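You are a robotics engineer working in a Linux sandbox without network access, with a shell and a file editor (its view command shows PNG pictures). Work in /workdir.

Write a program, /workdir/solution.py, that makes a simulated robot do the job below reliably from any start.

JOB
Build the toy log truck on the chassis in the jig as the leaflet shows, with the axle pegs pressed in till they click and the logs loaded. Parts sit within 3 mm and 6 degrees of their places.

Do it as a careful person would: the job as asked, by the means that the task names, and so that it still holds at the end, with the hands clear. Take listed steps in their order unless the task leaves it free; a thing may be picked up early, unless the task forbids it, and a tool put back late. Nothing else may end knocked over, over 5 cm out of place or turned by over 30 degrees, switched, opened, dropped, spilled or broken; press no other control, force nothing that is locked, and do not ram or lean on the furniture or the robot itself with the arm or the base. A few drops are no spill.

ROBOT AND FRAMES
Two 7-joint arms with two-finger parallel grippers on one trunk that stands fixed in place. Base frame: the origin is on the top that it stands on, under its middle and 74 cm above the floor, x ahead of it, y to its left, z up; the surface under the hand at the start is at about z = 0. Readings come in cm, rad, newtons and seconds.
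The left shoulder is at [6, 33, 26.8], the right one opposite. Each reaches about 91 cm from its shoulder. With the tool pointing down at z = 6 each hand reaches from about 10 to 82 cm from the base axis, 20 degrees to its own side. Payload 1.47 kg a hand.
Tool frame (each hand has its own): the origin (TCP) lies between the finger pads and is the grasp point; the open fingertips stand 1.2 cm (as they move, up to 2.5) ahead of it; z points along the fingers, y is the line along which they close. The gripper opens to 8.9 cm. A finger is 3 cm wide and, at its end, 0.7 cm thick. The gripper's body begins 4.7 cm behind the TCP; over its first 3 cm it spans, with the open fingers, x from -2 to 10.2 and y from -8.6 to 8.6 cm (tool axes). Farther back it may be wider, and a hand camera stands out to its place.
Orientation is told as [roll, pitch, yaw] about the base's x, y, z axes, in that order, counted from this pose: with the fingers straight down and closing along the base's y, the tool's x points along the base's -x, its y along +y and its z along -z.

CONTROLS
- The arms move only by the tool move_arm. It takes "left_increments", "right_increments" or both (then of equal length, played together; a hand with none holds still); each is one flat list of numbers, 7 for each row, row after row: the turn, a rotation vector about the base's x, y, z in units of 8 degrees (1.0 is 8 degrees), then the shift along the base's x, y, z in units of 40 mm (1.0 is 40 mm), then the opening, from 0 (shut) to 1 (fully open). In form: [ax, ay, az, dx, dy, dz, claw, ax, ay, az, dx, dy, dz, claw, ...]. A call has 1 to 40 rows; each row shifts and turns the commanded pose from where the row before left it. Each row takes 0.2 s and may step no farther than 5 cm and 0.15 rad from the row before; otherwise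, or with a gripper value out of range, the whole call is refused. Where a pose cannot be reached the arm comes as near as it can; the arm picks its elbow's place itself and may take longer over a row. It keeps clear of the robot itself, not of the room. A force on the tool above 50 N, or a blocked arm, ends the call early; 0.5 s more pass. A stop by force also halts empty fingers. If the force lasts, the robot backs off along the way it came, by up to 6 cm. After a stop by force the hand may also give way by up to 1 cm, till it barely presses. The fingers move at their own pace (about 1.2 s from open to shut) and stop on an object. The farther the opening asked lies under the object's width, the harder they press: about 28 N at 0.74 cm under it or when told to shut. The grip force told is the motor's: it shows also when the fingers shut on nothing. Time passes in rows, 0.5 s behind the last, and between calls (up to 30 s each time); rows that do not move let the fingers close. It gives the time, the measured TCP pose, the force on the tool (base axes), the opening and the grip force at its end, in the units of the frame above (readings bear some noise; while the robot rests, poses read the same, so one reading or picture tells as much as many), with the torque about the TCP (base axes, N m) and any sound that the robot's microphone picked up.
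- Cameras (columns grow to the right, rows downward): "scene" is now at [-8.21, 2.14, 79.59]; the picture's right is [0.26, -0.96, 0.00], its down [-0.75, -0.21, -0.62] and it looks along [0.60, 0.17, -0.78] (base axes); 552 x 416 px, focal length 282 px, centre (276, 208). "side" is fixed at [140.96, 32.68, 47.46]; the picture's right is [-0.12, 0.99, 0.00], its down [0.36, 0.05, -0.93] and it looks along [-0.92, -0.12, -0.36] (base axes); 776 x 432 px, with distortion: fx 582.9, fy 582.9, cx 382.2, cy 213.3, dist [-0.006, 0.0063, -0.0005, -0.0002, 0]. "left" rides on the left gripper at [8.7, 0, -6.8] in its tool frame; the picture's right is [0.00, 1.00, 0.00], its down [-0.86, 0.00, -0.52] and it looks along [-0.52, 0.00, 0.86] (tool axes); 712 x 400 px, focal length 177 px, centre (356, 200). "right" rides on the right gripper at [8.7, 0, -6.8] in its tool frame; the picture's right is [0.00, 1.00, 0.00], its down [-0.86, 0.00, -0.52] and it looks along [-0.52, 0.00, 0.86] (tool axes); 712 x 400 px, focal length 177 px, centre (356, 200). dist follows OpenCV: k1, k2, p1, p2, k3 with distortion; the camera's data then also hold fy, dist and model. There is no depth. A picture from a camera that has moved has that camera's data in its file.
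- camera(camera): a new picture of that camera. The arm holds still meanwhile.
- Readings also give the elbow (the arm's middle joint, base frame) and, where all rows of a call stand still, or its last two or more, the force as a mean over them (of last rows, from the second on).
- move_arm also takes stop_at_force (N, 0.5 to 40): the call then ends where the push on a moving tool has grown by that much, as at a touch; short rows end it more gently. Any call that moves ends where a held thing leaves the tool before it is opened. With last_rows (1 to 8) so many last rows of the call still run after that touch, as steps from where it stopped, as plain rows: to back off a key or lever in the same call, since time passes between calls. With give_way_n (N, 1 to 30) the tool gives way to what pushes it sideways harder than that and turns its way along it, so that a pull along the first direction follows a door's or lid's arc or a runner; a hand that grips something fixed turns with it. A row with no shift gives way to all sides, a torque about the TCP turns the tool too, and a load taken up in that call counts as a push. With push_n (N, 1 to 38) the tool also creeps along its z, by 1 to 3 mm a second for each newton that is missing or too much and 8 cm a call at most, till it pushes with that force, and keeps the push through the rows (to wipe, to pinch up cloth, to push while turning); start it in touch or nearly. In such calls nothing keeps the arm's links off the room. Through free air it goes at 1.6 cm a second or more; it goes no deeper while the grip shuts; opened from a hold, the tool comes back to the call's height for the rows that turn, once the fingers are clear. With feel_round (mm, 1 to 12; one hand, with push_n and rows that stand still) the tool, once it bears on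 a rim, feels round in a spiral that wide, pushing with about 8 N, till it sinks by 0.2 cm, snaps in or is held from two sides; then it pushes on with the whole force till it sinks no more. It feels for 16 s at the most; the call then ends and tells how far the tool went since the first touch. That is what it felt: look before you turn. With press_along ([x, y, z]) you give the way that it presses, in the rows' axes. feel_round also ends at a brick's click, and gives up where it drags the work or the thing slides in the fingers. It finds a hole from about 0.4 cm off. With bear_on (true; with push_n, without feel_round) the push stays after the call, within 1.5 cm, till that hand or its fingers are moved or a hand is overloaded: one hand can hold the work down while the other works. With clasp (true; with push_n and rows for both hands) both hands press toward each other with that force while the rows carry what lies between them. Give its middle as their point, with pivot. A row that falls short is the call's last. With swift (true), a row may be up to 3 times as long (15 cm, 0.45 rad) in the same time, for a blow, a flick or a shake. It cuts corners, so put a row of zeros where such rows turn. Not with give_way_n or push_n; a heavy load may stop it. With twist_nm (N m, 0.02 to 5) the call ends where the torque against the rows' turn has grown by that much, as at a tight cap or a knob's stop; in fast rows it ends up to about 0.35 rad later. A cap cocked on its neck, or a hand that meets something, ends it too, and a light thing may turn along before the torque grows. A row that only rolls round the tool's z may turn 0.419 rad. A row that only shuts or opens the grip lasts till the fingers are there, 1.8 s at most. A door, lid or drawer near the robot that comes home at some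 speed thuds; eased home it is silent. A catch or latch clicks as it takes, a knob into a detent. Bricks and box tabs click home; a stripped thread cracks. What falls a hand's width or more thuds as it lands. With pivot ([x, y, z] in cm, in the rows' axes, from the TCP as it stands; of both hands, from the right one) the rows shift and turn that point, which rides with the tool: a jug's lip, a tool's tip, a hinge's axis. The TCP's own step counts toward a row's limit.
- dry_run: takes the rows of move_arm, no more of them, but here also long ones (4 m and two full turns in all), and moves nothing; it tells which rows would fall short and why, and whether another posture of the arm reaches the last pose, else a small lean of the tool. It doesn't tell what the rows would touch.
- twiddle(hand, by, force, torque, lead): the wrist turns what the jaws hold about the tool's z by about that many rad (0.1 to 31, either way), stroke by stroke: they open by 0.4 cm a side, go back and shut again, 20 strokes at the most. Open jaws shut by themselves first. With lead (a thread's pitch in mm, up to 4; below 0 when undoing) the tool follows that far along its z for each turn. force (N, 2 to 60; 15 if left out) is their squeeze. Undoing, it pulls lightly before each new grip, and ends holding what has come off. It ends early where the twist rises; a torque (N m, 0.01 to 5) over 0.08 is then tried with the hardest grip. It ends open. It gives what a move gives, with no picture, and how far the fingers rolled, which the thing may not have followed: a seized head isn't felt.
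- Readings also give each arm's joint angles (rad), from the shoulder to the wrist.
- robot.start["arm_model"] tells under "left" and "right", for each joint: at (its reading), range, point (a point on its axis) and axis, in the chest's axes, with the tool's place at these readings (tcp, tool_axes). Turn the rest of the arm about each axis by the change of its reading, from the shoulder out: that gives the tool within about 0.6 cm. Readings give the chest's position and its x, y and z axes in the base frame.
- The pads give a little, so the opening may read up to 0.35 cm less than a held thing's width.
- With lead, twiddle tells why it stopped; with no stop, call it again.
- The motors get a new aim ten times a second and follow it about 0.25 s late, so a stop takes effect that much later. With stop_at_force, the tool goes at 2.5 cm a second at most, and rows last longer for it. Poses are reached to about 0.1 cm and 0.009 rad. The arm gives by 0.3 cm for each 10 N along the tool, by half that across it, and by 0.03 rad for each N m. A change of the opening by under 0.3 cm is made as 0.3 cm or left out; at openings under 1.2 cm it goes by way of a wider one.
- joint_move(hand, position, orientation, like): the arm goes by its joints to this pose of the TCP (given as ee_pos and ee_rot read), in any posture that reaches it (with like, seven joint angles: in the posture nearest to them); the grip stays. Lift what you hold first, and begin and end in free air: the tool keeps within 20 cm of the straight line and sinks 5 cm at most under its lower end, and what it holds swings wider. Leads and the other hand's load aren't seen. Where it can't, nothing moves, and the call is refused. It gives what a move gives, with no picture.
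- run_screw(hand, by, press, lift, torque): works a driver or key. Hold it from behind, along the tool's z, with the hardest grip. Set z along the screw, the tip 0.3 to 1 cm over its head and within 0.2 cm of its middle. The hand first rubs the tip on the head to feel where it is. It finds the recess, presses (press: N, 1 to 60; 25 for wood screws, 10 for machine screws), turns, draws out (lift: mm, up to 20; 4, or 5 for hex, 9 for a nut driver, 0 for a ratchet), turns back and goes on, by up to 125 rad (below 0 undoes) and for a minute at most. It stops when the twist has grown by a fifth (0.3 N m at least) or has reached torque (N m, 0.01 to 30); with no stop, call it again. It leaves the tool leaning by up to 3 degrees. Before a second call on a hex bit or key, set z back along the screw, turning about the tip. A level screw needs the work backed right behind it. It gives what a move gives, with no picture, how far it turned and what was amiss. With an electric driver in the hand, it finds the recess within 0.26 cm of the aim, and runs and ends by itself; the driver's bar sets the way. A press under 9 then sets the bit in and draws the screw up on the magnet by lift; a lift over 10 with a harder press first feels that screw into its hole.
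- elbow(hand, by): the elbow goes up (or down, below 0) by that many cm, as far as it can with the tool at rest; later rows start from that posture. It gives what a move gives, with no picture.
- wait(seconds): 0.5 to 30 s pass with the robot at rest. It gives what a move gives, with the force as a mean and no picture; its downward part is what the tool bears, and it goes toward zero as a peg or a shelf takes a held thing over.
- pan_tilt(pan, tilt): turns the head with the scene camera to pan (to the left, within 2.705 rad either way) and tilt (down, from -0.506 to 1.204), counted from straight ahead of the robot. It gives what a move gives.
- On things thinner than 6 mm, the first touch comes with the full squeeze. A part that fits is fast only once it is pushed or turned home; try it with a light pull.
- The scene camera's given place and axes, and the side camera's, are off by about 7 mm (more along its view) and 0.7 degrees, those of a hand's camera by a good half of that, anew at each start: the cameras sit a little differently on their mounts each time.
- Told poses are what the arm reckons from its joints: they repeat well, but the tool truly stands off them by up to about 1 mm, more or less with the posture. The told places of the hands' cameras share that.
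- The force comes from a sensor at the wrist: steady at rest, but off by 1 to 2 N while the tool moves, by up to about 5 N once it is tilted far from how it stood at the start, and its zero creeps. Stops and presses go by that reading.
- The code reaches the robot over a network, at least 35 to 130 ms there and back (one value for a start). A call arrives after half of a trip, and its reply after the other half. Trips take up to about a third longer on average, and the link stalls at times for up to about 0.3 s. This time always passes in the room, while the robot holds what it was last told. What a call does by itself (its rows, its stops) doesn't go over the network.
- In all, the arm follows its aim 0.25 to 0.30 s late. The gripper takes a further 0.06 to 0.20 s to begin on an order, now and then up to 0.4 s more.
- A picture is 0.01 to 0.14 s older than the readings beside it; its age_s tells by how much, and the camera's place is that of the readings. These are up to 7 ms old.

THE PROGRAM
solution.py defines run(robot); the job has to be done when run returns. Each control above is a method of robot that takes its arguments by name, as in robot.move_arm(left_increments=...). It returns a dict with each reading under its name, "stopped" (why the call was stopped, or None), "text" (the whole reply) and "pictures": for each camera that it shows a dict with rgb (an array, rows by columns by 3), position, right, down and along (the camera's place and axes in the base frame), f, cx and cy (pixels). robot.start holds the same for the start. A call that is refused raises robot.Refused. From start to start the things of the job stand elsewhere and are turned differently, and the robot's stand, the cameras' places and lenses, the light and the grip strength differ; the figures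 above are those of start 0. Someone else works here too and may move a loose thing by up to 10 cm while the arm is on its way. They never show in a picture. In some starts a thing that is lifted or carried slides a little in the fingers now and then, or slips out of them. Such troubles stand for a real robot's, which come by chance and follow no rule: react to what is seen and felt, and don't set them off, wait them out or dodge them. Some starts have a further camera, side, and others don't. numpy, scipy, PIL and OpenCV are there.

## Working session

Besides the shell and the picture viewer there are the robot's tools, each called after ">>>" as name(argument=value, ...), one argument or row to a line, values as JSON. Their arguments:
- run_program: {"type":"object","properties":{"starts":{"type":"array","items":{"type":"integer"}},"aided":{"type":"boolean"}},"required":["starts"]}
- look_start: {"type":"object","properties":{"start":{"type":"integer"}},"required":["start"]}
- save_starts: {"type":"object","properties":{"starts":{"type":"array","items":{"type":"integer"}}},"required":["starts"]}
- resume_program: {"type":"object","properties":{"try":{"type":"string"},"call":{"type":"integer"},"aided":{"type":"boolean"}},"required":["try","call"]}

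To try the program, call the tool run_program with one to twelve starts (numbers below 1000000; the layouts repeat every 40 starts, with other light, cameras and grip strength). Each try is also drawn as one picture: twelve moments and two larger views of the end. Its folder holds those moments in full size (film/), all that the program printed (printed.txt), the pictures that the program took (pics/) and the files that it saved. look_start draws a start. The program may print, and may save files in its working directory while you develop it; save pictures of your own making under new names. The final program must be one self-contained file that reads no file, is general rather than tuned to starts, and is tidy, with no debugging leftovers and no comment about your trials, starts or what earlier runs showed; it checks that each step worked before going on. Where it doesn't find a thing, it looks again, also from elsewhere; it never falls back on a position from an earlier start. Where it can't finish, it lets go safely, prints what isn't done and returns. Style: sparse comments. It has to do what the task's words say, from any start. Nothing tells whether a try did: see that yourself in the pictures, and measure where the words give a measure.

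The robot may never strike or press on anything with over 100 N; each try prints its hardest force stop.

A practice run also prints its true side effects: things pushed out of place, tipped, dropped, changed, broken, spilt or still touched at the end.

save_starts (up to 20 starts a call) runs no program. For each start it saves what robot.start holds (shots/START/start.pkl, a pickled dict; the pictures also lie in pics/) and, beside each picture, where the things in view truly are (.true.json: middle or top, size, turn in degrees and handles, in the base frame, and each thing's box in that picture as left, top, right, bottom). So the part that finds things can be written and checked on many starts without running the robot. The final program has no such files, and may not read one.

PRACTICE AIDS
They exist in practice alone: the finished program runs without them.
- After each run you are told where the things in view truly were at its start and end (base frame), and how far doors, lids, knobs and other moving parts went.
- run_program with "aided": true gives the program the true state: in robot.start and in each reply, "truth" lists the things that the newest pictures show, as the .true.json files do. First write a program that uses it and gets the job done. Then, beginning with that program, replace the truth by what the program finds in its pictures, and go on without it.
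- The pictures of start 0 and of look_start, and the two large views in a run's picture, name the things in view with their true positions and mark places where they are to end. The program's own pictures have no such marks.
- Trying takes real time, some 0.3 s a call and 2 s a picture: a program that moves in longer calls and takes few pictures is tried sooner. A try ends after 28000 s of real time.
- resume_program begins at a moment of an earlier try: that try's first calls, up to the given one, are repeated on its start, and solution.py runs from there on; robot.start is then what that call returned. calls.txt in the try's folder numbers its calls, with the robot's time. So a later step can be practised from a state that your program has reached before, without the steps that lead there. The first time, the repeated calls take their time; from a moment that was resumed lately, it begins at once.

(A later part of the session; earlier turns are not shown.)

>>> run_program(
  starts=[296,297,298,299,300,301,302,303,304,305,306,307],
)

```text
start 296: the program ran to its end; ended at 617 s after 449 calls; force stops 0; side effects: none; picture: runs/060_start296/film.png
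truly, at the start (base frame, cm): log truck cab middle [80.5, 4.1, 4.3], turned -49.0 degrees; walnut truck wheel middle [66.8, 8.8, 3.9], turned 45.0 degrees; walnut truck wheel middle [41.3, 34.2, 3.9], turned 45.0 degrees; walnut truck wheel middle [61.1, 3.1, 3.9], turned 45.0 degrees; walnut truck wheel middle [35.7, 28.6, 3.9], turned 45.0 degrees; red stake middle [72.1, 3.5, 4.3], turned 135.0 degrees; red stake middle [68.2, -0.4, 4.3], turned 135.0 degrees; red stake middle [76.0, -0.4, 4.3], turned 135.0 degrees; red stake middle [72.1, -4.3, 4.3], turned 135.0 degrees; oak toy log middle [31.2, 34.6, 2.5], turned 135.0 degrees; oak toy log middle [27.3, 38.5, 2.5], turned 135.0 degrees; oak toy log middle [39.3, 47.0, 2.5], turned 135.0 degrees; headed axle peg middle [74.9, 17.0, 3.2], turned -136.0 degrees; headed axle peg middle [49.6, 42.3, 3.2], turned -135.0 degrees; headed axle peg middle [71.3, 13.5, 3.2], turned -136.0 degrees; headed axle peg middle [46.1, 38.8, 3.2], turned -135.0 degrees
truly, at the end (base frame, cm): log truck cab middle [58.3, 25.9, 8.1], turned 135.0 degrees; walnut truck wheel middle [62.0, 23.0, 3.9], turned -135.0 degrees; walnut truck wheel middle [55.5, 29.4, 3.9], turned -135.0 degrees; walnut truck wheel middle [52.9, 13.9, 3.9], turned 45.0 degrees; walnut truck wheel middle [46.5, 20.3, 3.9], turned 48.0 degrees; red stake middle [51.2, 23.0, 6.8], turned 164.0 degrees; red stake middle [45.5, 17.3, 6.8], turned 165.0 degrees; red stake middle [55.5, 18.7, 6.8], turned -165.0 degrees; red stake middle [49.9, 13.0, 6.8], turned 150.0 degrees; oak toy log middle [51.4, 17.2, 6.3], turned 135.0 degrees; oak toy log middle [49.6, 19.0, 6.3], turned 135.0 degrees; oak toy log middle [50.5, 18.0, 8.1], turned 135.0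 degrees; headed axle peg middle [61.8, 23.2, 3.9], turned -135.0 degrees; headed axle peg middle [55.8, 29.1, 3.9], turned -135.0 degrees; headed axle peg middle [52.6, 14.2, 3.9], turned -135.0 degrees; headed axle peg middle [46.8, 20.0, 3.9], turned -135.0 degrees
The truck is built.

start 297: the program ran to its end; ended at 969 s after 602 calls; force stops 0; side effects: none; picture: runs/060_start297/film.png
truly, at the start (base frame, cm): log truck cab middle [76.4, 8.9, 4.3], turned -44.0 degrees; walnut truck wheel middle [66.8, 8.8, 3.9], turned 45.0 degrees; walnut truck wheel middle [41.3, 34.2, 3.9], turned 45.0 degrees; walnut truck wheel middle [61.1, 3.1, 3.9], turned 45.0 degrees; walnut truck wheel middle [35.7, 28.6, 3.9], turned 45.0 degrees; red stake middle [72.1, 3.5, 4.3], turned 135.0 degrees; red stake middle [68.2, -0.4, 4.3], turned 135.0 degrees; red stake middle [76.0, -0.4, 4.3], turned 135.0 degrees; red stake middle [72.1, -4.3, 4.3], turned 135.0 degrees; oak toy log middle [31.2, 34.6, 2.5], turned 135.0 degrees; oak toy log middle [27.3, 38.5, 2.5], turned 135.0 degrees; oak toy log middle [39.3, 47.0, 2.5], turned 135.0 degrees; headed axle peg middle [74.9, 17.0, 3.2], turned -136.0 degrees; headed axle peg middle [49.6, 42.3, 3.2], turned -135.0 degrees; headed axle peg middle [71.3, 13.5, 3.2], turned -136.0 degrees; headed axle peg middle [46.1, 38.8, 3.2], turned -135.0 degrees
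truly, at the end (base frame, cm): log truck cab middle [58.4, 25.8, 8.1], turned 135.0 degrees; walnut truck wheel middle [53.0, 13.9, 3.9], turned -135.0 degrees; walnut truck wheel middle [55.6, 29.4, 3.9], turned -135.0 degrees; walnut truck wheel middle [62.0, 23.0, 3.9], turned -135.0 degrees; walnut truck wheel middle [46.5, 20.4, 3.9], turned 45.0 degrees; red stake middle [51.2, 23.0, 6.8], turned 165.0 degrees; red stake middle [45.5, 17.4, 6.8], turned 165.0 degrees; red stake middle [55.6, 18.6, 6.8], turned -165.0 degrees; red stake middle [49.9, 12.9, 6.8], turned 150.0 degrees; oak toy log middle [51.5, 17.0, 6.3], turned 135.0 degrees; oak toy log middle [49.5, 19.0, 6.3], turned -45.0 degrees; oak toy log middle [50.5, 17.9, 8.0], turned 135.0 degrees; headed axle peg middle [55.8, 29.1, 3.9], turned 45.0 degrees; headed axle peg middle [61.7, 23.3, 3.9], turned 45.0 degrees; headed axle peg middle [46.8, 20.0, 3.9], turned 46.0 degrees; headed axle peg middle [52.7, 14.2, 3.9], turned 45.0 degrees
Setback: the wheel slipped out of the fingers
Setback: the cab slipped out of the fingers
Setback: the log slipped out of the fingers
The truck is built.

start 298: the program ran to its end; ended at 599 s after 434 calls; force stops 0; side effects: none; picture: runs/060_start298/film.png
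truly, at the start (base frame, cm): log truck cab middle [70.6, 24.8, 4.3], turned -74.0 degrees; walnut truck wheel middle [66.8, 8.8, 3.9], turned 45.0 degrees; walnut truck wheel middle [41.3, 34.2, 3.9], turned 45.0 degrees; walnut truck wheel middle [61.1, 3.1, 3.9], turned 45.0 degrees; walnut truck wheel middle [35.7, 28.6, 3.9], turned 45.0 degrees; red stake middle [72.1, 3.5, 4.3], turned 135.0 degrees; red stake middle [68.2, -0.4, 4.3], turned 135.0 degrees; red stake middle [76.0, -0.4, 4.3], turned 135.0 degrees; red stake middle [72.1, -4.3, 4.3], turned 135.0 degrees; oak toy log middle [31.2, 34.6, 2.5], turned 135.0 degrees; oak toy log middle [27.3, 38.5, 2.5], turned 135.0 degrees; oak toy log middle [39.3, 47.0, 2.5], turned 135.0 degrees; headed axle peg middle [74.9, 17.0, 3.2], turned -136.0 degrees; headed axle peg middle [49.6, 42.3, 3.2], turned -135.0 degrees; headed axle peg middle [71.3, 13.5, 3.2], turned -136.0 degrees; headed axle peg middle [46.1, 38.8, 3.2], turned -135.0 degrees
truly, at the end (base frame, cm): log truck cab middle [58.4, 25.9, 8.1], turned 135.0 degrees; walnut truck wheel middle [62.0, 23.0, 3.9], turned -135.0 degrees; walnut truck wheel middle [55.5, 29.5, 3.9], turned -135.0 degrees; walnut truck wheel middle [52.9, 13.9, 3.9], turned 45.0 degrees; walnut truck wheel middle [46.5, 20.4, 3.9], turned 46.0 degrees; red stake middle [51.2, 23.0, 6.8], turned 165.0 degrees; red stake middle [45.6, 17.3, 6.8], turned 165.0 degrees; red stake middle [55.5, 18.7, 6.8], turned -165.0 degrees; red stake middle [49.9, 13.0, 6.8], turned 150.0 degrees; oak toy log middle [51.4, 17.0, 6.3], turned 135.0 degrees; oak toy log middle [49.6, 18.9, 6.3], turned 135.0 degrees; oak toy log middle [50.6, 18.1, 8.1], turned 135.0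 degrees; headed axle peg middle [61.7, 23.3, 3.9], turned -135.0 degrees; headed axle peg middle [55.8, 29.2, 3.9], turned -135.0 degrees; headed axle peg middle [52.6, 14.3, 3.9], turned -135.0 degrees; headed axle peg middle [46.8, 20.0, 3.9], turned -135.0 degrees
The truck is built.

start 299: the program ran to its end; ended at 792 s after 524 calls; force stops 0; side effects: none; picture: runs/060_start299/film.png
truly, at the start (base frame, cm): log truck cab middle [63.0, -4.5, 4.3], turned 82.0 degrees; walnut truck wheel middle [66.8, 8.8, 3.9], turned 45.0 degrees; walnut truck wheel middle [41.3, 34.2, 3.9], turned 45.0 degrees; walnut truck wheel middle [61.1, 3.1, 3.9], turned 45.0 degrees; walnut truck wheel middle [35.7, 28.6, 3.9], turned 45.0 degrees; red stake middle [72.1, 3.5, 4.3], turned 135.0 degrees; red stake middle [68.2, -0.4, 4.3], turned 135.0 degrees; red stake middle [76.0, -0.4, 4.3], turned 135.0 degrees; red stake middle [72.1, -4.3, 4.3], turned 135.0 degrees; oak toy log middle [31.2, 34.6, 2.5], turned 135.0 degrees; oak toy log middle [27.3, 38.5, 2.5], turned 135.0 degrees; oak toy log middle [39.3, 47.0, 2.5], turned 135.0 degrees; headed axle peg middle [74.9, 17.0, 3.2], turned -136.0 degrees; headed axle peg middle [49.6, 42.3, 3.2], turned -135.0 degrees; headed axle peg middle [71.3, 13.5, 3.2], turned -136.0 degrees; headed axle peg middle [46.1, 38.8, 3.2], turned -135.0 degrees
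truly, at the end (base frame, cm): log truck cab middle [58.4, 25.9, 8.1], turned 135.0 degrees; walnut truck wheel middle [62.0, 23.0, 3.9], turned -135.0 degrees; walnut truck wheel middle [55.5, 29.4, 3.9], turned -135.0 degrees; walnut truck wheel middle [53.0, 13.9, 3.9], turned 45.0 degrees; walnut truck wheel middle [46.5, 20.4, 3.9], turned 45.0 degrees; red stake middle [51.2, 23.0, 6.8], turned 165.0 degrees; red stake middle [45.6, 17.3, 6.8], turned 165.0 degrees; red stake middle [55.6, 18.7, 6.8], turned -165.0 degrees; red stake middle [49.9, 13.0, 6.8], turned 89.0 degrees; oak toy log middle [51.4, 16.9, 6.3], turned 135.0 degrees; oak toy log middle [49.5, 18.8, 6.3], turned 136.0 degrees; oak toy log middle [50.5, 17.9, 8.0], turned 135.0 degrees; headed axle peg middle [61.7, 23.3, 3.9], turned -135.0 degrees; headed axle peg middle [55.8, 29.1, 3.9], turned -135.0 degrees; headed axle peg middle [52.8, 14.1, 3.9], turned -135.0 degrees; headed axle peg middle [46.8, 20.1, 3.9], turned -135.0 degrees
Setback: the stake slipped out of the fingers
Setback: the stake slipped out of the fingers
The truck is built.

start 300: the program ran to its end; ended at 589 s after 404 calls; force stops 0; side effects: none; picture: runs/060_start300/film.png
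truly, at the start (base frame, cm): log truck cab middle [82.9, 18.4, 3.5], turned -147.0 degrees; walnut truck wheel middle [59.7, 15.9, 3.9], turned 45.0 degrees; walnut truck wheel middle [34.3, 41.3, 3.9], turned 45.0 degrees; walnut truck wheel middle [54.1, 10.2, 3.9], turned 45.0 degrees; walnut truck wheel middle [28.6, 35.7, 3.9], turned 45.0 degrees; red stake middle [65.1, 10.6, 4.3], turned 135.0 degrees; red stake middle [61.2, 6.7, 4.3], turned 135.0 degrees; red stake middle [68.9, 6.7, 4.3], turned 135.0 degrees; red stake middle [65.1, 2.8, 4.3], turned 135.0 degrees; oak toy log middle [24.1, 41.7, 2.5], turned 135.0 degrees; oak toy log middle [20.2, 45.6, 2.5], turned 135.0 degrees; oak toy log middle [32.2, 54.0, 2.5], turned 135.0 degrees; headed axle peg middle [67.8, 24.1, 3.2], turned -136.0 degrees; headed axle peg middle [42.5, 49.4, 3.2], turned -135.0 degrees; headed axle peg middle [64.2, 20.6, 3.2], turned -136.0 degrees; headed axle peg middle [39.0, 45.9, 3.2], turned -135.0 degrees
truly, at the end (base frame, cm): log truck cab middle [51.3, 32.9, 8.1], turned 135.0 degrees; walnut truck wheel middle [54.9, 30.1, 3.9], turned -135.0 degrees; walnut truck wheel middle [48.5, 36.5, 3.9], turned -134.0 degrees; walnut truck wheel middle [45.9, 21.0, 3.9], turned 45.0 degrees; walnut truck wheel middle [39.4, 27.5, 3.9], turned 45.0 degrees; red stake middle [44.2, 30.0, 6.8], turned 150.0 degrees; red stake middle [38.5, 24.4, 6.8], turned 150.0 degrees; red stake middle [48.5, 25.7, 6.8], turned -180.0 degrees; red stake middle [42.8, 20.0, 6.8], turned 150.0 degrees; oak toy log middle [42.5, 26.0, 6.3], turned 135.0 degrees; oak toy log middle [43.5, 25.1, 8.1], turned 135.0 degrees; oak toy log middle [44.4, 24.2, 6.3], turned 135.0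 degrees; headed axle peg middle [54.6, 30.4, 3.9], turned -135.0 degrees; headed axle peg middle [48.8, 36.2, 3.9], turned -135.0 degrees; headed axle peg middle [45.6, 21.3, 3.9], turned -135.0 degrees; headed axle peg middle [39.7, 27.1, 3.9], turned -135.0 degrees
The truck is built.

start 301: the program ran to its end; ended at 579 s after 421 calls; force stops 0; side effects: none; picture: runs/060_start301/film.png
truly, at the start (base frame, cm): log truck cab middle [90.2, 12.3, 3.9], turned 21.0 degrees; walnut truck wheel middle [66.8, 15.9, 3.9], turned 45.0 degrees; walnut truck wheel middle [41.3, 41.3, 3.9], turned 45.0 degrees; walnut truck wheel middle [61.1, 10.2, 3.9], turned 45.0 degrees; walnut truck wheel middle [35.7, 35.7, 3.9], turned 45.0 degrees; red stake middle [72.1, 10.6, 4.3], turned 135.0 degrees; red stake middle [68.2, 6.7, 4.3], turned 135.0 degrees; red stake middle [76.0, 6.7, 4.3], turned 135.0 degrees; red stake middle [72.1, 2.8, 4.3], turned 135.0 degrees; oak toy log middle [31.2, 41.7, 2.5], turned 135.0 degrees; oak toy log middle [27.3, 45.6, 2.5], turned 135.0 degrees; oak toy log middle [39.3, 54.0, 2.5], turned 135.0 degrees; headed axle peg middle [74.9, 24.1, 3.2], turned -136.0 degrees; headed axle peg middle [49.6, 49.4, 3.2], turned -135.0 degrees; headed axle peg middle [71.3, 20.6, 3.2], turned -136.0 degrees; headed axle peg middle [46.1, 45.9, 3.2], turned -135.0 degrees
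truly, at the end (base frame, cm): log truck cab middle [58.4, 33.0, 8.1], turned 135.0 degrees; walnut truck wheel middle [62.0, 30.1, 3.9], turned -135.0 degrees; walnut truck wheel middle [55.5, 36.5, 3.9], turned -136.0 degrees; walnut truck wheel middle [52.9, 21.0, 3.9], turned 45.0 degrees; walnut truck wheel middle [46.5, 27.4, 3.9], turned 49.0 degrees; red stake middle [51.1, 30.1, 6.9], turned 165.0 degrees; red stake middle [45.4, 24.4, 6.8], turned 150.0 degrees; red stake middle [55.6, 25.7, 6.8], turned 150.0 degrees; red stake middle [49.9, 20.0, 6.8], turned 165.0 degrees; oak toy log middle [51.6, 24.1, 6.3], turned 135.0 degrees; oak toy log middle [49.6, 26.1, 6.3], turned 135.0 degrees; oak toy log middle [50.6, 25.1, 8.0], turned 135.0 degrees; headed axle peg middle [61.7, 30.4, 3.9], turned -135.0 degrees; headed axle peg middle [55.8, 36.2, 3.9], turned -134.0 degrees; headed axle peg middle [52.6, 21.3, 3.9], turned -134.0 degrees; headed axle peg middle [46.8, 27.1, 3.9], turned -135.0 degrees
The truck is built.

start 302: the program ran to its end; ended at 699 s after 480 calls; force stops 0; side effects: none; picture: runs/060_start302/film.png
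truly, at the start (base frame, cm): log truck cab middle [85.4, 7.7, 4.3], turned -60.0 degrees; walnut truck wheel middle [66.8, 8.8, 3.9], turned 45.0 degrees; walnut truck wheel middle [41.3, 34.2, 3.9], turned 45.0 degrees; walnut truck wheel middle [61.1, 3.1, 3.9], turned 45.0 degrees; walnut truck wheel middle [35.7, 28.6, 3.9], turned 45.0 degrees; red stake middle [72.1, 3.5, 4.3], turned 135.0 degrees; red stake middle [68.2, -0.4, 4.3], turned 135.0 degrees; red stake middle [76.0, -0.4, 4.3], turned 135.0 degrees; red stake middle [72.1, -4.3, 4.3], turned 135.0 degrees; oak toy log middle [31.2, 34.6, 2.5], turned 135.0 degrees; oak toy log middle [27.3, 38.5, 2.5], turned 135.0 degrees; oak toy log middle [39.3, 47.0, 2.5], turned 135.0 degrees; headed axle peg middle [74.9, 17.0, 3.2], turned -136.0 degrees; headed axle peg middle [49.6, 42.3, 3.2], turned -135.0 degrees; headed axle peg middle [71.3, 13.5, 3.2], turned -136.0 degrees; headed axle peg middle [46.1, 38.8, 3.2], turned -135.0 degrees
truly, at the end (base frame, cm): log truck cab middle [58.4, 25.8, 8.1], turned 135.0 degrees; walnut truck wheel middle [62.0, 23.0, 3.9], turned -135.0 degrees; walnut truck wheel middle [52.9, 14.0, 3.9], turned -135.0 degrees; walnut truck wheel middle [46.5, 20.4, 3.9], turned 45.0 degrees; walnut truck wheel middle [55.6, 29.4, 3.9], turned -135.0 degrees; red stake middle [51.2, 23.0, 6.8], turned 165.0 degrees; red stake middle [45.5, 17.3, 6.8], turned 165.0 degrees; red stake middle [55.5, 18.6, 6.8], turned -165.0 degrees; red stake middle [49.9, 13.1, 6.8], turned 150.0 degrees; oak toy log middle [51.5, 17.2, 6.3], turned 135.0 degrees; oak toy log middle [49.7, 19.1, 6.3], turned 135.0 degrees; oak toy log middle [50.6, 18.1, 8.1], turned 135.0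 degrees; headed axle peg middle [61.7, 23.2, 3.9], turned -135.0 degrees; headed axle peg middle [55.8, 29.1, 3.9], turned -135.0 degrees; headed axle peg middle [52.6, 14.2, 3.9], turned -135.0 degrees; headed axle peg middle [46.8, 20.1, 3.9], turned -135.0 degrees
Setback: the wheel slipped out of the fingers
The truck is built.

start 303: the program ran to its end; ended at 620 s after 438 calls; force stops 0; side effects: none; picture: runs/060_start303/film.png
truly, at the start (base frame, cm): log truck cab middle [88.2, 9.5, 3.7], turned -35.0 degrees; walnut truck wheel middle [66.8, 15.9, 3.9], turned 45.0 degrees; walnut truck wheel middle [41.3, 41.3, 3.9], turned 45.0 degrees; walnut truck wheel middle [61.1, 10.2, 3.9], turned 45.0 degrees; walnut truck wheel middle [35.7, 35.7, 3.9], turned 45.0 degrees; red stake middle [72.1, 10.6, 4.3], turned 135.0 degrees; red stake middle [68.2, 6.7, 4.3], turned 135.0 degrees; red stake middle [76.0, 6.7, 4.3], turned 135.0 degrees; red stake middle [72.1, 2.8, 4.3], turned 135.0 degrees; oak toy log middle [31.2, 41.7, 2.5], turned 135.0 degrees; oak toy log middle [27.3, 45.6, 2.5], turned 135.0 degrees; oak toy log middle [39.3, 54.0, 2.5], turned 135.0 degrees; headed axle peg middle [74.9, 24.1, 3.2], turned -135.0 degrees; headed axle peg middle [49.6, 49.4, 3.2], turned -135.0 degrees; headed axle peg middle [71.3, 20.6, 3.2], turned -135.0 degrees; headed axle peg middle [46.1, 45.9, 3.2], turned -135.0 degrees
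truly, at the end (base frame, cm): log truck cab middle [58.4, 32.9, 8.1], turned 135.0 degrees; walnut truck wheel middle [62.0, 30.1, 3.9], turned -135.0 degrees; walnut truck wheel middle [55.6, 36.5, 3.9], turned -135.0 degrees; walnut truck wheel middle [52.9, 21.0, 3.9], turned 45.0 degrees; walnut truck wheel middle [46.5, 27.5, 3.9], turned 45.0 degrees; red stake middle [51.2, 30.0, 6.8], turned 165.0 degrees; red stake middle [45.6, 24.4, 6.8], turned 150.0 degrees; red stake middle [55.6, 25.8, 6.8], turned 150.0 degrees; red stake middle [49.9, 20.1, 6.8], turned 165.0 degrees; oak toy log middle [51.5, 24.1, 6.3], turned 135.0 degrees; oak toy log middle [49.7, 25.9, 6.3], turned 135.0 degrees; oak toy log middle [50.6, 25.1, 8.1], turned 135.0 degrees; headed axle peg middle [61.7, 30.4, 3.9], turned -135.0 degrees; headed axle peg middle [55.8, 36.2, 3.9], turned -134.0 degrees; headed axle peg middle [52.6, 21.3, 3.9], turned -135.0 degrees; headed axle peg middle [46.8, 27.1, 3.9], turned -135.0 degrees
The truck is built.

start 304: the program ran to its end; ended at 761 s after 502 calls; force stops 0; side effects: none; picture: runs/060_start304/film.png
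truly, at the start (base frame, cm): log truck cab middle [78.5, -1.8, 4.3], turned -10.0 degrees; walnut truck wheel middle [59.7, 1.8, 3.9], turned 45.0 degrees; walnut truck wheel middle [34.3, 27.3, 3.9], turned -135.0 degrees; walnut truck wheel middle [54.1, -3.9, 3.9], turned 45.0 degrees; walnut truck wheel middle [28.6, 21.5, 3.9], turned 45.0 degrees; red stake middle [65.1, -3.5, 4.3], turned 135.0 degrees; red stake middle [61.2, -7.4, 4.3], turned 135.0 degrees; red stake middle [69.0, -7.4, 4.3], turned 135.0 degrees; red stake middle [65.1, -11.3, 4.3], turned 135.0 degrees; oak toy log middle [24.1, 27.5, 2.5], turned 135.0 degrees; oak toy log middle [20.2, 31.4, 2.5], turned 135.0 degrees; oak toy log middle [32.2, 39.9, 2.5], turned 135.0 degrees; headed axle peg middle [67.8, 10.0, 3.2], turned -135.0 degrees; headed axle peg middle [42.5, 35.3, 3.2], turned -138.0 degrees; headed axle peg middle [64.3, 6.5, 3.2], turned -135.0 degrees; headed axle peg middle [39.0, 31.7, 3.2], turned 47.0 degrees
truly, at the end (base frame, cm): log truck cab middle [51.3, 18.9, 8.1], turned 135.0 degrees; walnut truck wheel middle [54.9, 16.0, 3.9], turned -135.0 degrees; walnut truck wheel middle [48.5, 22.4, 3.9], turned -135.0 degrees; walnut truck wheel middle [45.9, 6.9, 3.9], turned 45.0 degrees; walnut truck wheel middle [39.5, 13.3, 3.9], turned 46.0 degrees; red stake middle [44.2, 15.9, 6.8], turned 165.0 degrees; red stake middle [38.6, 10.2, 6.8], turned 105.0 degrees; red stake middle [48.5, 11.7, 6.8], turned 165.0 degrees; red stake middle [42.9, 6.0, 6.8], turned 150.0 degrees; oak toy log middle [42.7, 11.8, 6.3], turned -45.0 degrees; oak toy log middle [43.6, 10.9, 8.1], turned -45.0 degrees; oak toy log middle [44.5, 10.1, 6.3], turned 135.0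 degrees; headed axle peg middle [54.6, 16.3, 3.9], turned -135.0 degrees; headed axle peg middle [48.8, 22.1, 3.9], turned -135.0 degrees; headed axle peg middle [45.6, 7.2, 3.9], turned -134.0 degrees; headed axle peg middle [39.8, 13.0, 3.9], turned 45.0 degrees
Setback: the log slipped out of the fingers
Setback: the log is not where it was
The truck is built.

start 305: the program ran to its end; ended at 594 s after 437 calls; force stops 0; side effects: none; picture: runs/060_start305/film.png
truly, at the start (base frame, cm): log truck cab middle [50.3, -20.4, 4.3], turned -112.0 degrees; walnut truck wheel middle [59.7, -5.4, 3.9], turned 45.0 degrees; walnut truck wheel middle [34.3, 20.1, 3.9], turned 45.0 degrees; walnut truck wheel middle [54.0, -11.0, 3.9], turned 45.0 degrees; walnut truck wheel middle [28.6, 14.4, 3.9], turned 45.0 degrees; red stake middle [65.1, -10.6, 4.3], turned 135.0 degrees; red stake middle [61.2, -14.5, 4.3], turned 135.0 degrees; red stake middle [68.9, -14.5, 4.3], turned 135.0 degrees; red stake middle [65.0, -18.4, 4.3], turned 135.0 degrees; oak toy log middle [24.1, 20.5, 2.5], turned 135.0 degrees; oak toy log middle [20.2, 24.3, 2.5], turned 135.0 degrees; oak toy log middle [32.2, 32.8, 2.5], turned 135.0 degrees; headed axle peg middle [67.8, 2.9, 3.2], turned -136.0 degrees; headed axle peg middle [42.5, 28.2, 3.2], turned -135.0 degrees; headed axle peg middle [64.2, -0.6, 3.2], turned -136.0 degrees; headed axle peg middle [39.0, 24.6, 3.2], turned -135.0 degrees
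truly, at the end (base frame, cm): log truck cab middle [51.3, 11.7, 8.1], turned 135.0 degrees; walnut truck wheel middle [54.9, 8.8, 3.9], turned -135.0 degrees; walnut truck wheel middle [48.5, 15.3, 3.9], turned -135.0 degrees; walnut truck wheel middle [45.8, -0.2, 3.9], turned 45.0 degrees; walnut truck wheel middle [39.5, 6.2, 3.9], turned 47.0 degrees; red stake middle [44.2, 8.8, 6.8], turned 151.0 degrees; red stake middle [38.5, 3.1, 6.8], turned 120.0 degrees; red stake middle [48.5, 4.5, 6.8], turned -180.0 degrees; red stake middle [42.9, -1.1, 6.8], turned 90.0 degrees; oak toy log middle [42.6, 4.8, 6.3], turned 135.0 degrees; oak toy log middle [43.6, 3.9, 8.1], turned -45.0 degrees; oak toy log middle [44.4, 3.0, 6.3], turned 135.0 degrees; headed axle peg middle [54.6, 9.1, 3.9], turned -135.0 degrees; headed axle peg middle [48.7, 15.0, 3.9], turned -135.0 degrees; headed axle peg middle [45.6, 0.1, 3.9], turned -134.0 degrees; headed axle peg middle [39.7, 5.9, 3.9], turned -135.0 degrees
The truck is built.

start 306: the program ran to its end; ended at 664 s after 459 calls; force stops 0; side effects: none; picture: runs/060_start306/film.png
truly, at the start (base frame, cm): log truck cab middle [87.0, 9.2, 4.3], turned 98.0 degrees; walnut truck wheel middle [66.8, 8.8, 3.9], turned 45.0 degrees; walnut truck wheel middle [41.3, 34.2, 3.9], turned 45.0 degrees; walnut truck wheel middle [61.1, 3.1, 3.9], turned 45.0 degrees; walnut truck wheel middle [35.7, 28.6, 3.9], turned 45.0 degrees; red stake middle [72.1, 3.5, 4.3], turned 135.0 degrees; red stake middle [68.2, -0.4, 4.3], turned 135.0 degrees; red stake middle [76.0, -0.4, 4.3], turned 135.0 degrees; red stake middle [72.1, -4.3, 4.3], turned 135.0 degrees; oak toy log middle [31.2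, 34.6, 2.5], turned 135.0 degrees; oak toy log middle [27.3, 38.5, 2.5], turned 135.0 degrees; oak toy log middle [39.3, 47.0, 2.5], turned 135.0 degrees; headed axle peg middle [74.9, 17.0, 3.2], turned -136.0 degrees; headed axle peg middle [49.6, 42.3, 3.2], turned -135.0 degrees; headed axle peg middle [71.3, 13.5, 3.2], turned -136.0 degrees; headed axle peg middle [46.1, 38.8, 3.2], turned -135.0 degrees
truly, at the end (base frame, cm): log truck cab middle [58.3, 25.9, 8.1], turned 135.0 degrees; walnut truck wheel middle [62.0, 23.0, 3.9], turned -135.0 degrees; walnut truck wheel middle [55.5, 29.4, 3.9], turned -134.0 degrees; walnut truck wheel middle [53.0, 13.9, 3.9], turned 45.0 degrees; walnut truck wheel middle [46.5, 20.4, 3.9], turned 45.0 degrees; red stake middle [51.2, 23.0, 6.8], turned 165.0 degrees; red stake middle [45.6, 17.2, 6.8], turned 165.0 degrees; red stake middle [55.6, 18.7, 6.8], turned -165.0 degrees; red stake middle [49.9, 13.0, 6.8], turned 150.0 degrees; oak toy log middle [51.4, 17.0, 6.3], turned 135.0 degrees; oak toy log middle [49.7, 18.9, 6.3], turned 135.0 degrees; oak toy log middle [50.5, 18.0, 8.1], turned 135.0 degrees; headed axle peg middle [61.7, 23.3, 3.9], turned -135.0 degrees; headed axle peg middle [55.8, 29.1, 3.9], turned -134.0 degrees; headed axle peg middle [52.6, 14.2, 3.9], turned -134.0 degrees; headed axle peg middle [46.8, 20.0, 3.9], turned -135.0 degrees
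Setback: the log sits badly in the fingers
The truck is built.

start 307: the program ran to its end; ended at 604 s after 418 calls; force stops 0; side effects: none; picture: runs/060_start307/film.png
truly, at the start (base frame, cm): log truck cab middle [64.2, -27.0, 4.0], turned 102.0 degrees; walnut truck wheel middle [59.7, -5.3, 3.9], turned 45.0 degrees; walnut truck wheel middle [34.2, 20.1, 3.9], turned 45.0 degrees; walnut truck wheel middle [54.0, -11.0, 3.9], turned 45.0 degrees; walnut truck wheel middle [28.6, 14.5, 3.9], turned 45.0 degrees; red stake middle [65.1, -10.6, 4.3], turned 135.0 degrees; red stake middle [61.2, -14.5, 4.3], turned 135.0 degrees; red stake middle [68.9, -14.5, 4.3], turned 135.0 degrees; red stake middle [65.1, -18.4, 4.3], turned 135.0 degrees; oak toy log middle [24.1, 20.5, 2.5], turned 135.0 degrees; oak toy log middle [20.2, 24.3, 2.5], turned 135.0 degrees; oak toy log middle [32.2, 32.8, 2.5], turned 135.0 degrees; headed axle peg middle [67.8, 2.9, 3.2], turned -136.0 degrees; headed axle peg middle [42.5, 28.2, 3.2], turned -135.0 degrees; headed axle peg middle [64.2, -0.6, 3.2], turned -136.0 degrees; headed axle peg middle [39.0, 24.7, 3.2], turned -135.0 degrees
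truly, at the end (base frame, cm): log truck cab middle [51.4, 11.7, 8.1], turned 135.0 degrees; walnut truck wheel middle [54.9, 8.9, 3.9], turned -135.0 degrees; walnut truck wheel middle [48.5, 15.3, 3.9], turned -135.0 degrees; walnut truck wheel middle [45.9, -0.2, 3.9], turned 45.0 degrees; walnut truck wheel middle [39.4, 6.2, 3.9], turned 46.0 degrees; red stake middle [44.2, 8.9, 6.8], turned 150.0 degrees; red stake middle [38.5, 3.2, 6.8], turned 120.0 degrees; red stake middle [48.5, 4.6, 6.8], turned 180.0 degrees; red stake middle [42.9, -1.0, 6.8], turned 90.0 degrees; oak toy log middle [42.5, 4.8, 6.3], turned 135.0 degrees; oak toy log middle [43.6, 4.1, 8.1], turned -45.0 degrees; oak toy log middle [44.4, 3.1, 6.3], turned 135.0 degrees; headed axle peg middle [54.6, 9.2, 3.9], turned -135.0 degrees; headed axle peg middle [48.8, 15.0, 3.9], turned -135.0 degrees; headed axle peg middle [45.6, 0.1, 3.9], turned -135.0 degrees; headed axle peg middle [39.8, 5.9, 3.9], turned -135.0 degrees
The truck is built.
```

```bash
cd /workdir; md5sum solution.py tmp/final060.py; wc -l solution.py; ls runs | tail -15
```

```text
a80d5556558224b7f04a49f61004f895  solution.py
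a80d5556558224b7f04a49f61004f895  tmp/final060.py
1973 solution.py
057_start288
058_start288
059_start288
060_start296
060_start297
060_start298
060_start299
060_start300
060_start301
060_start302
060_start303
060_start304
060_start305
060_start306
060_start307
```

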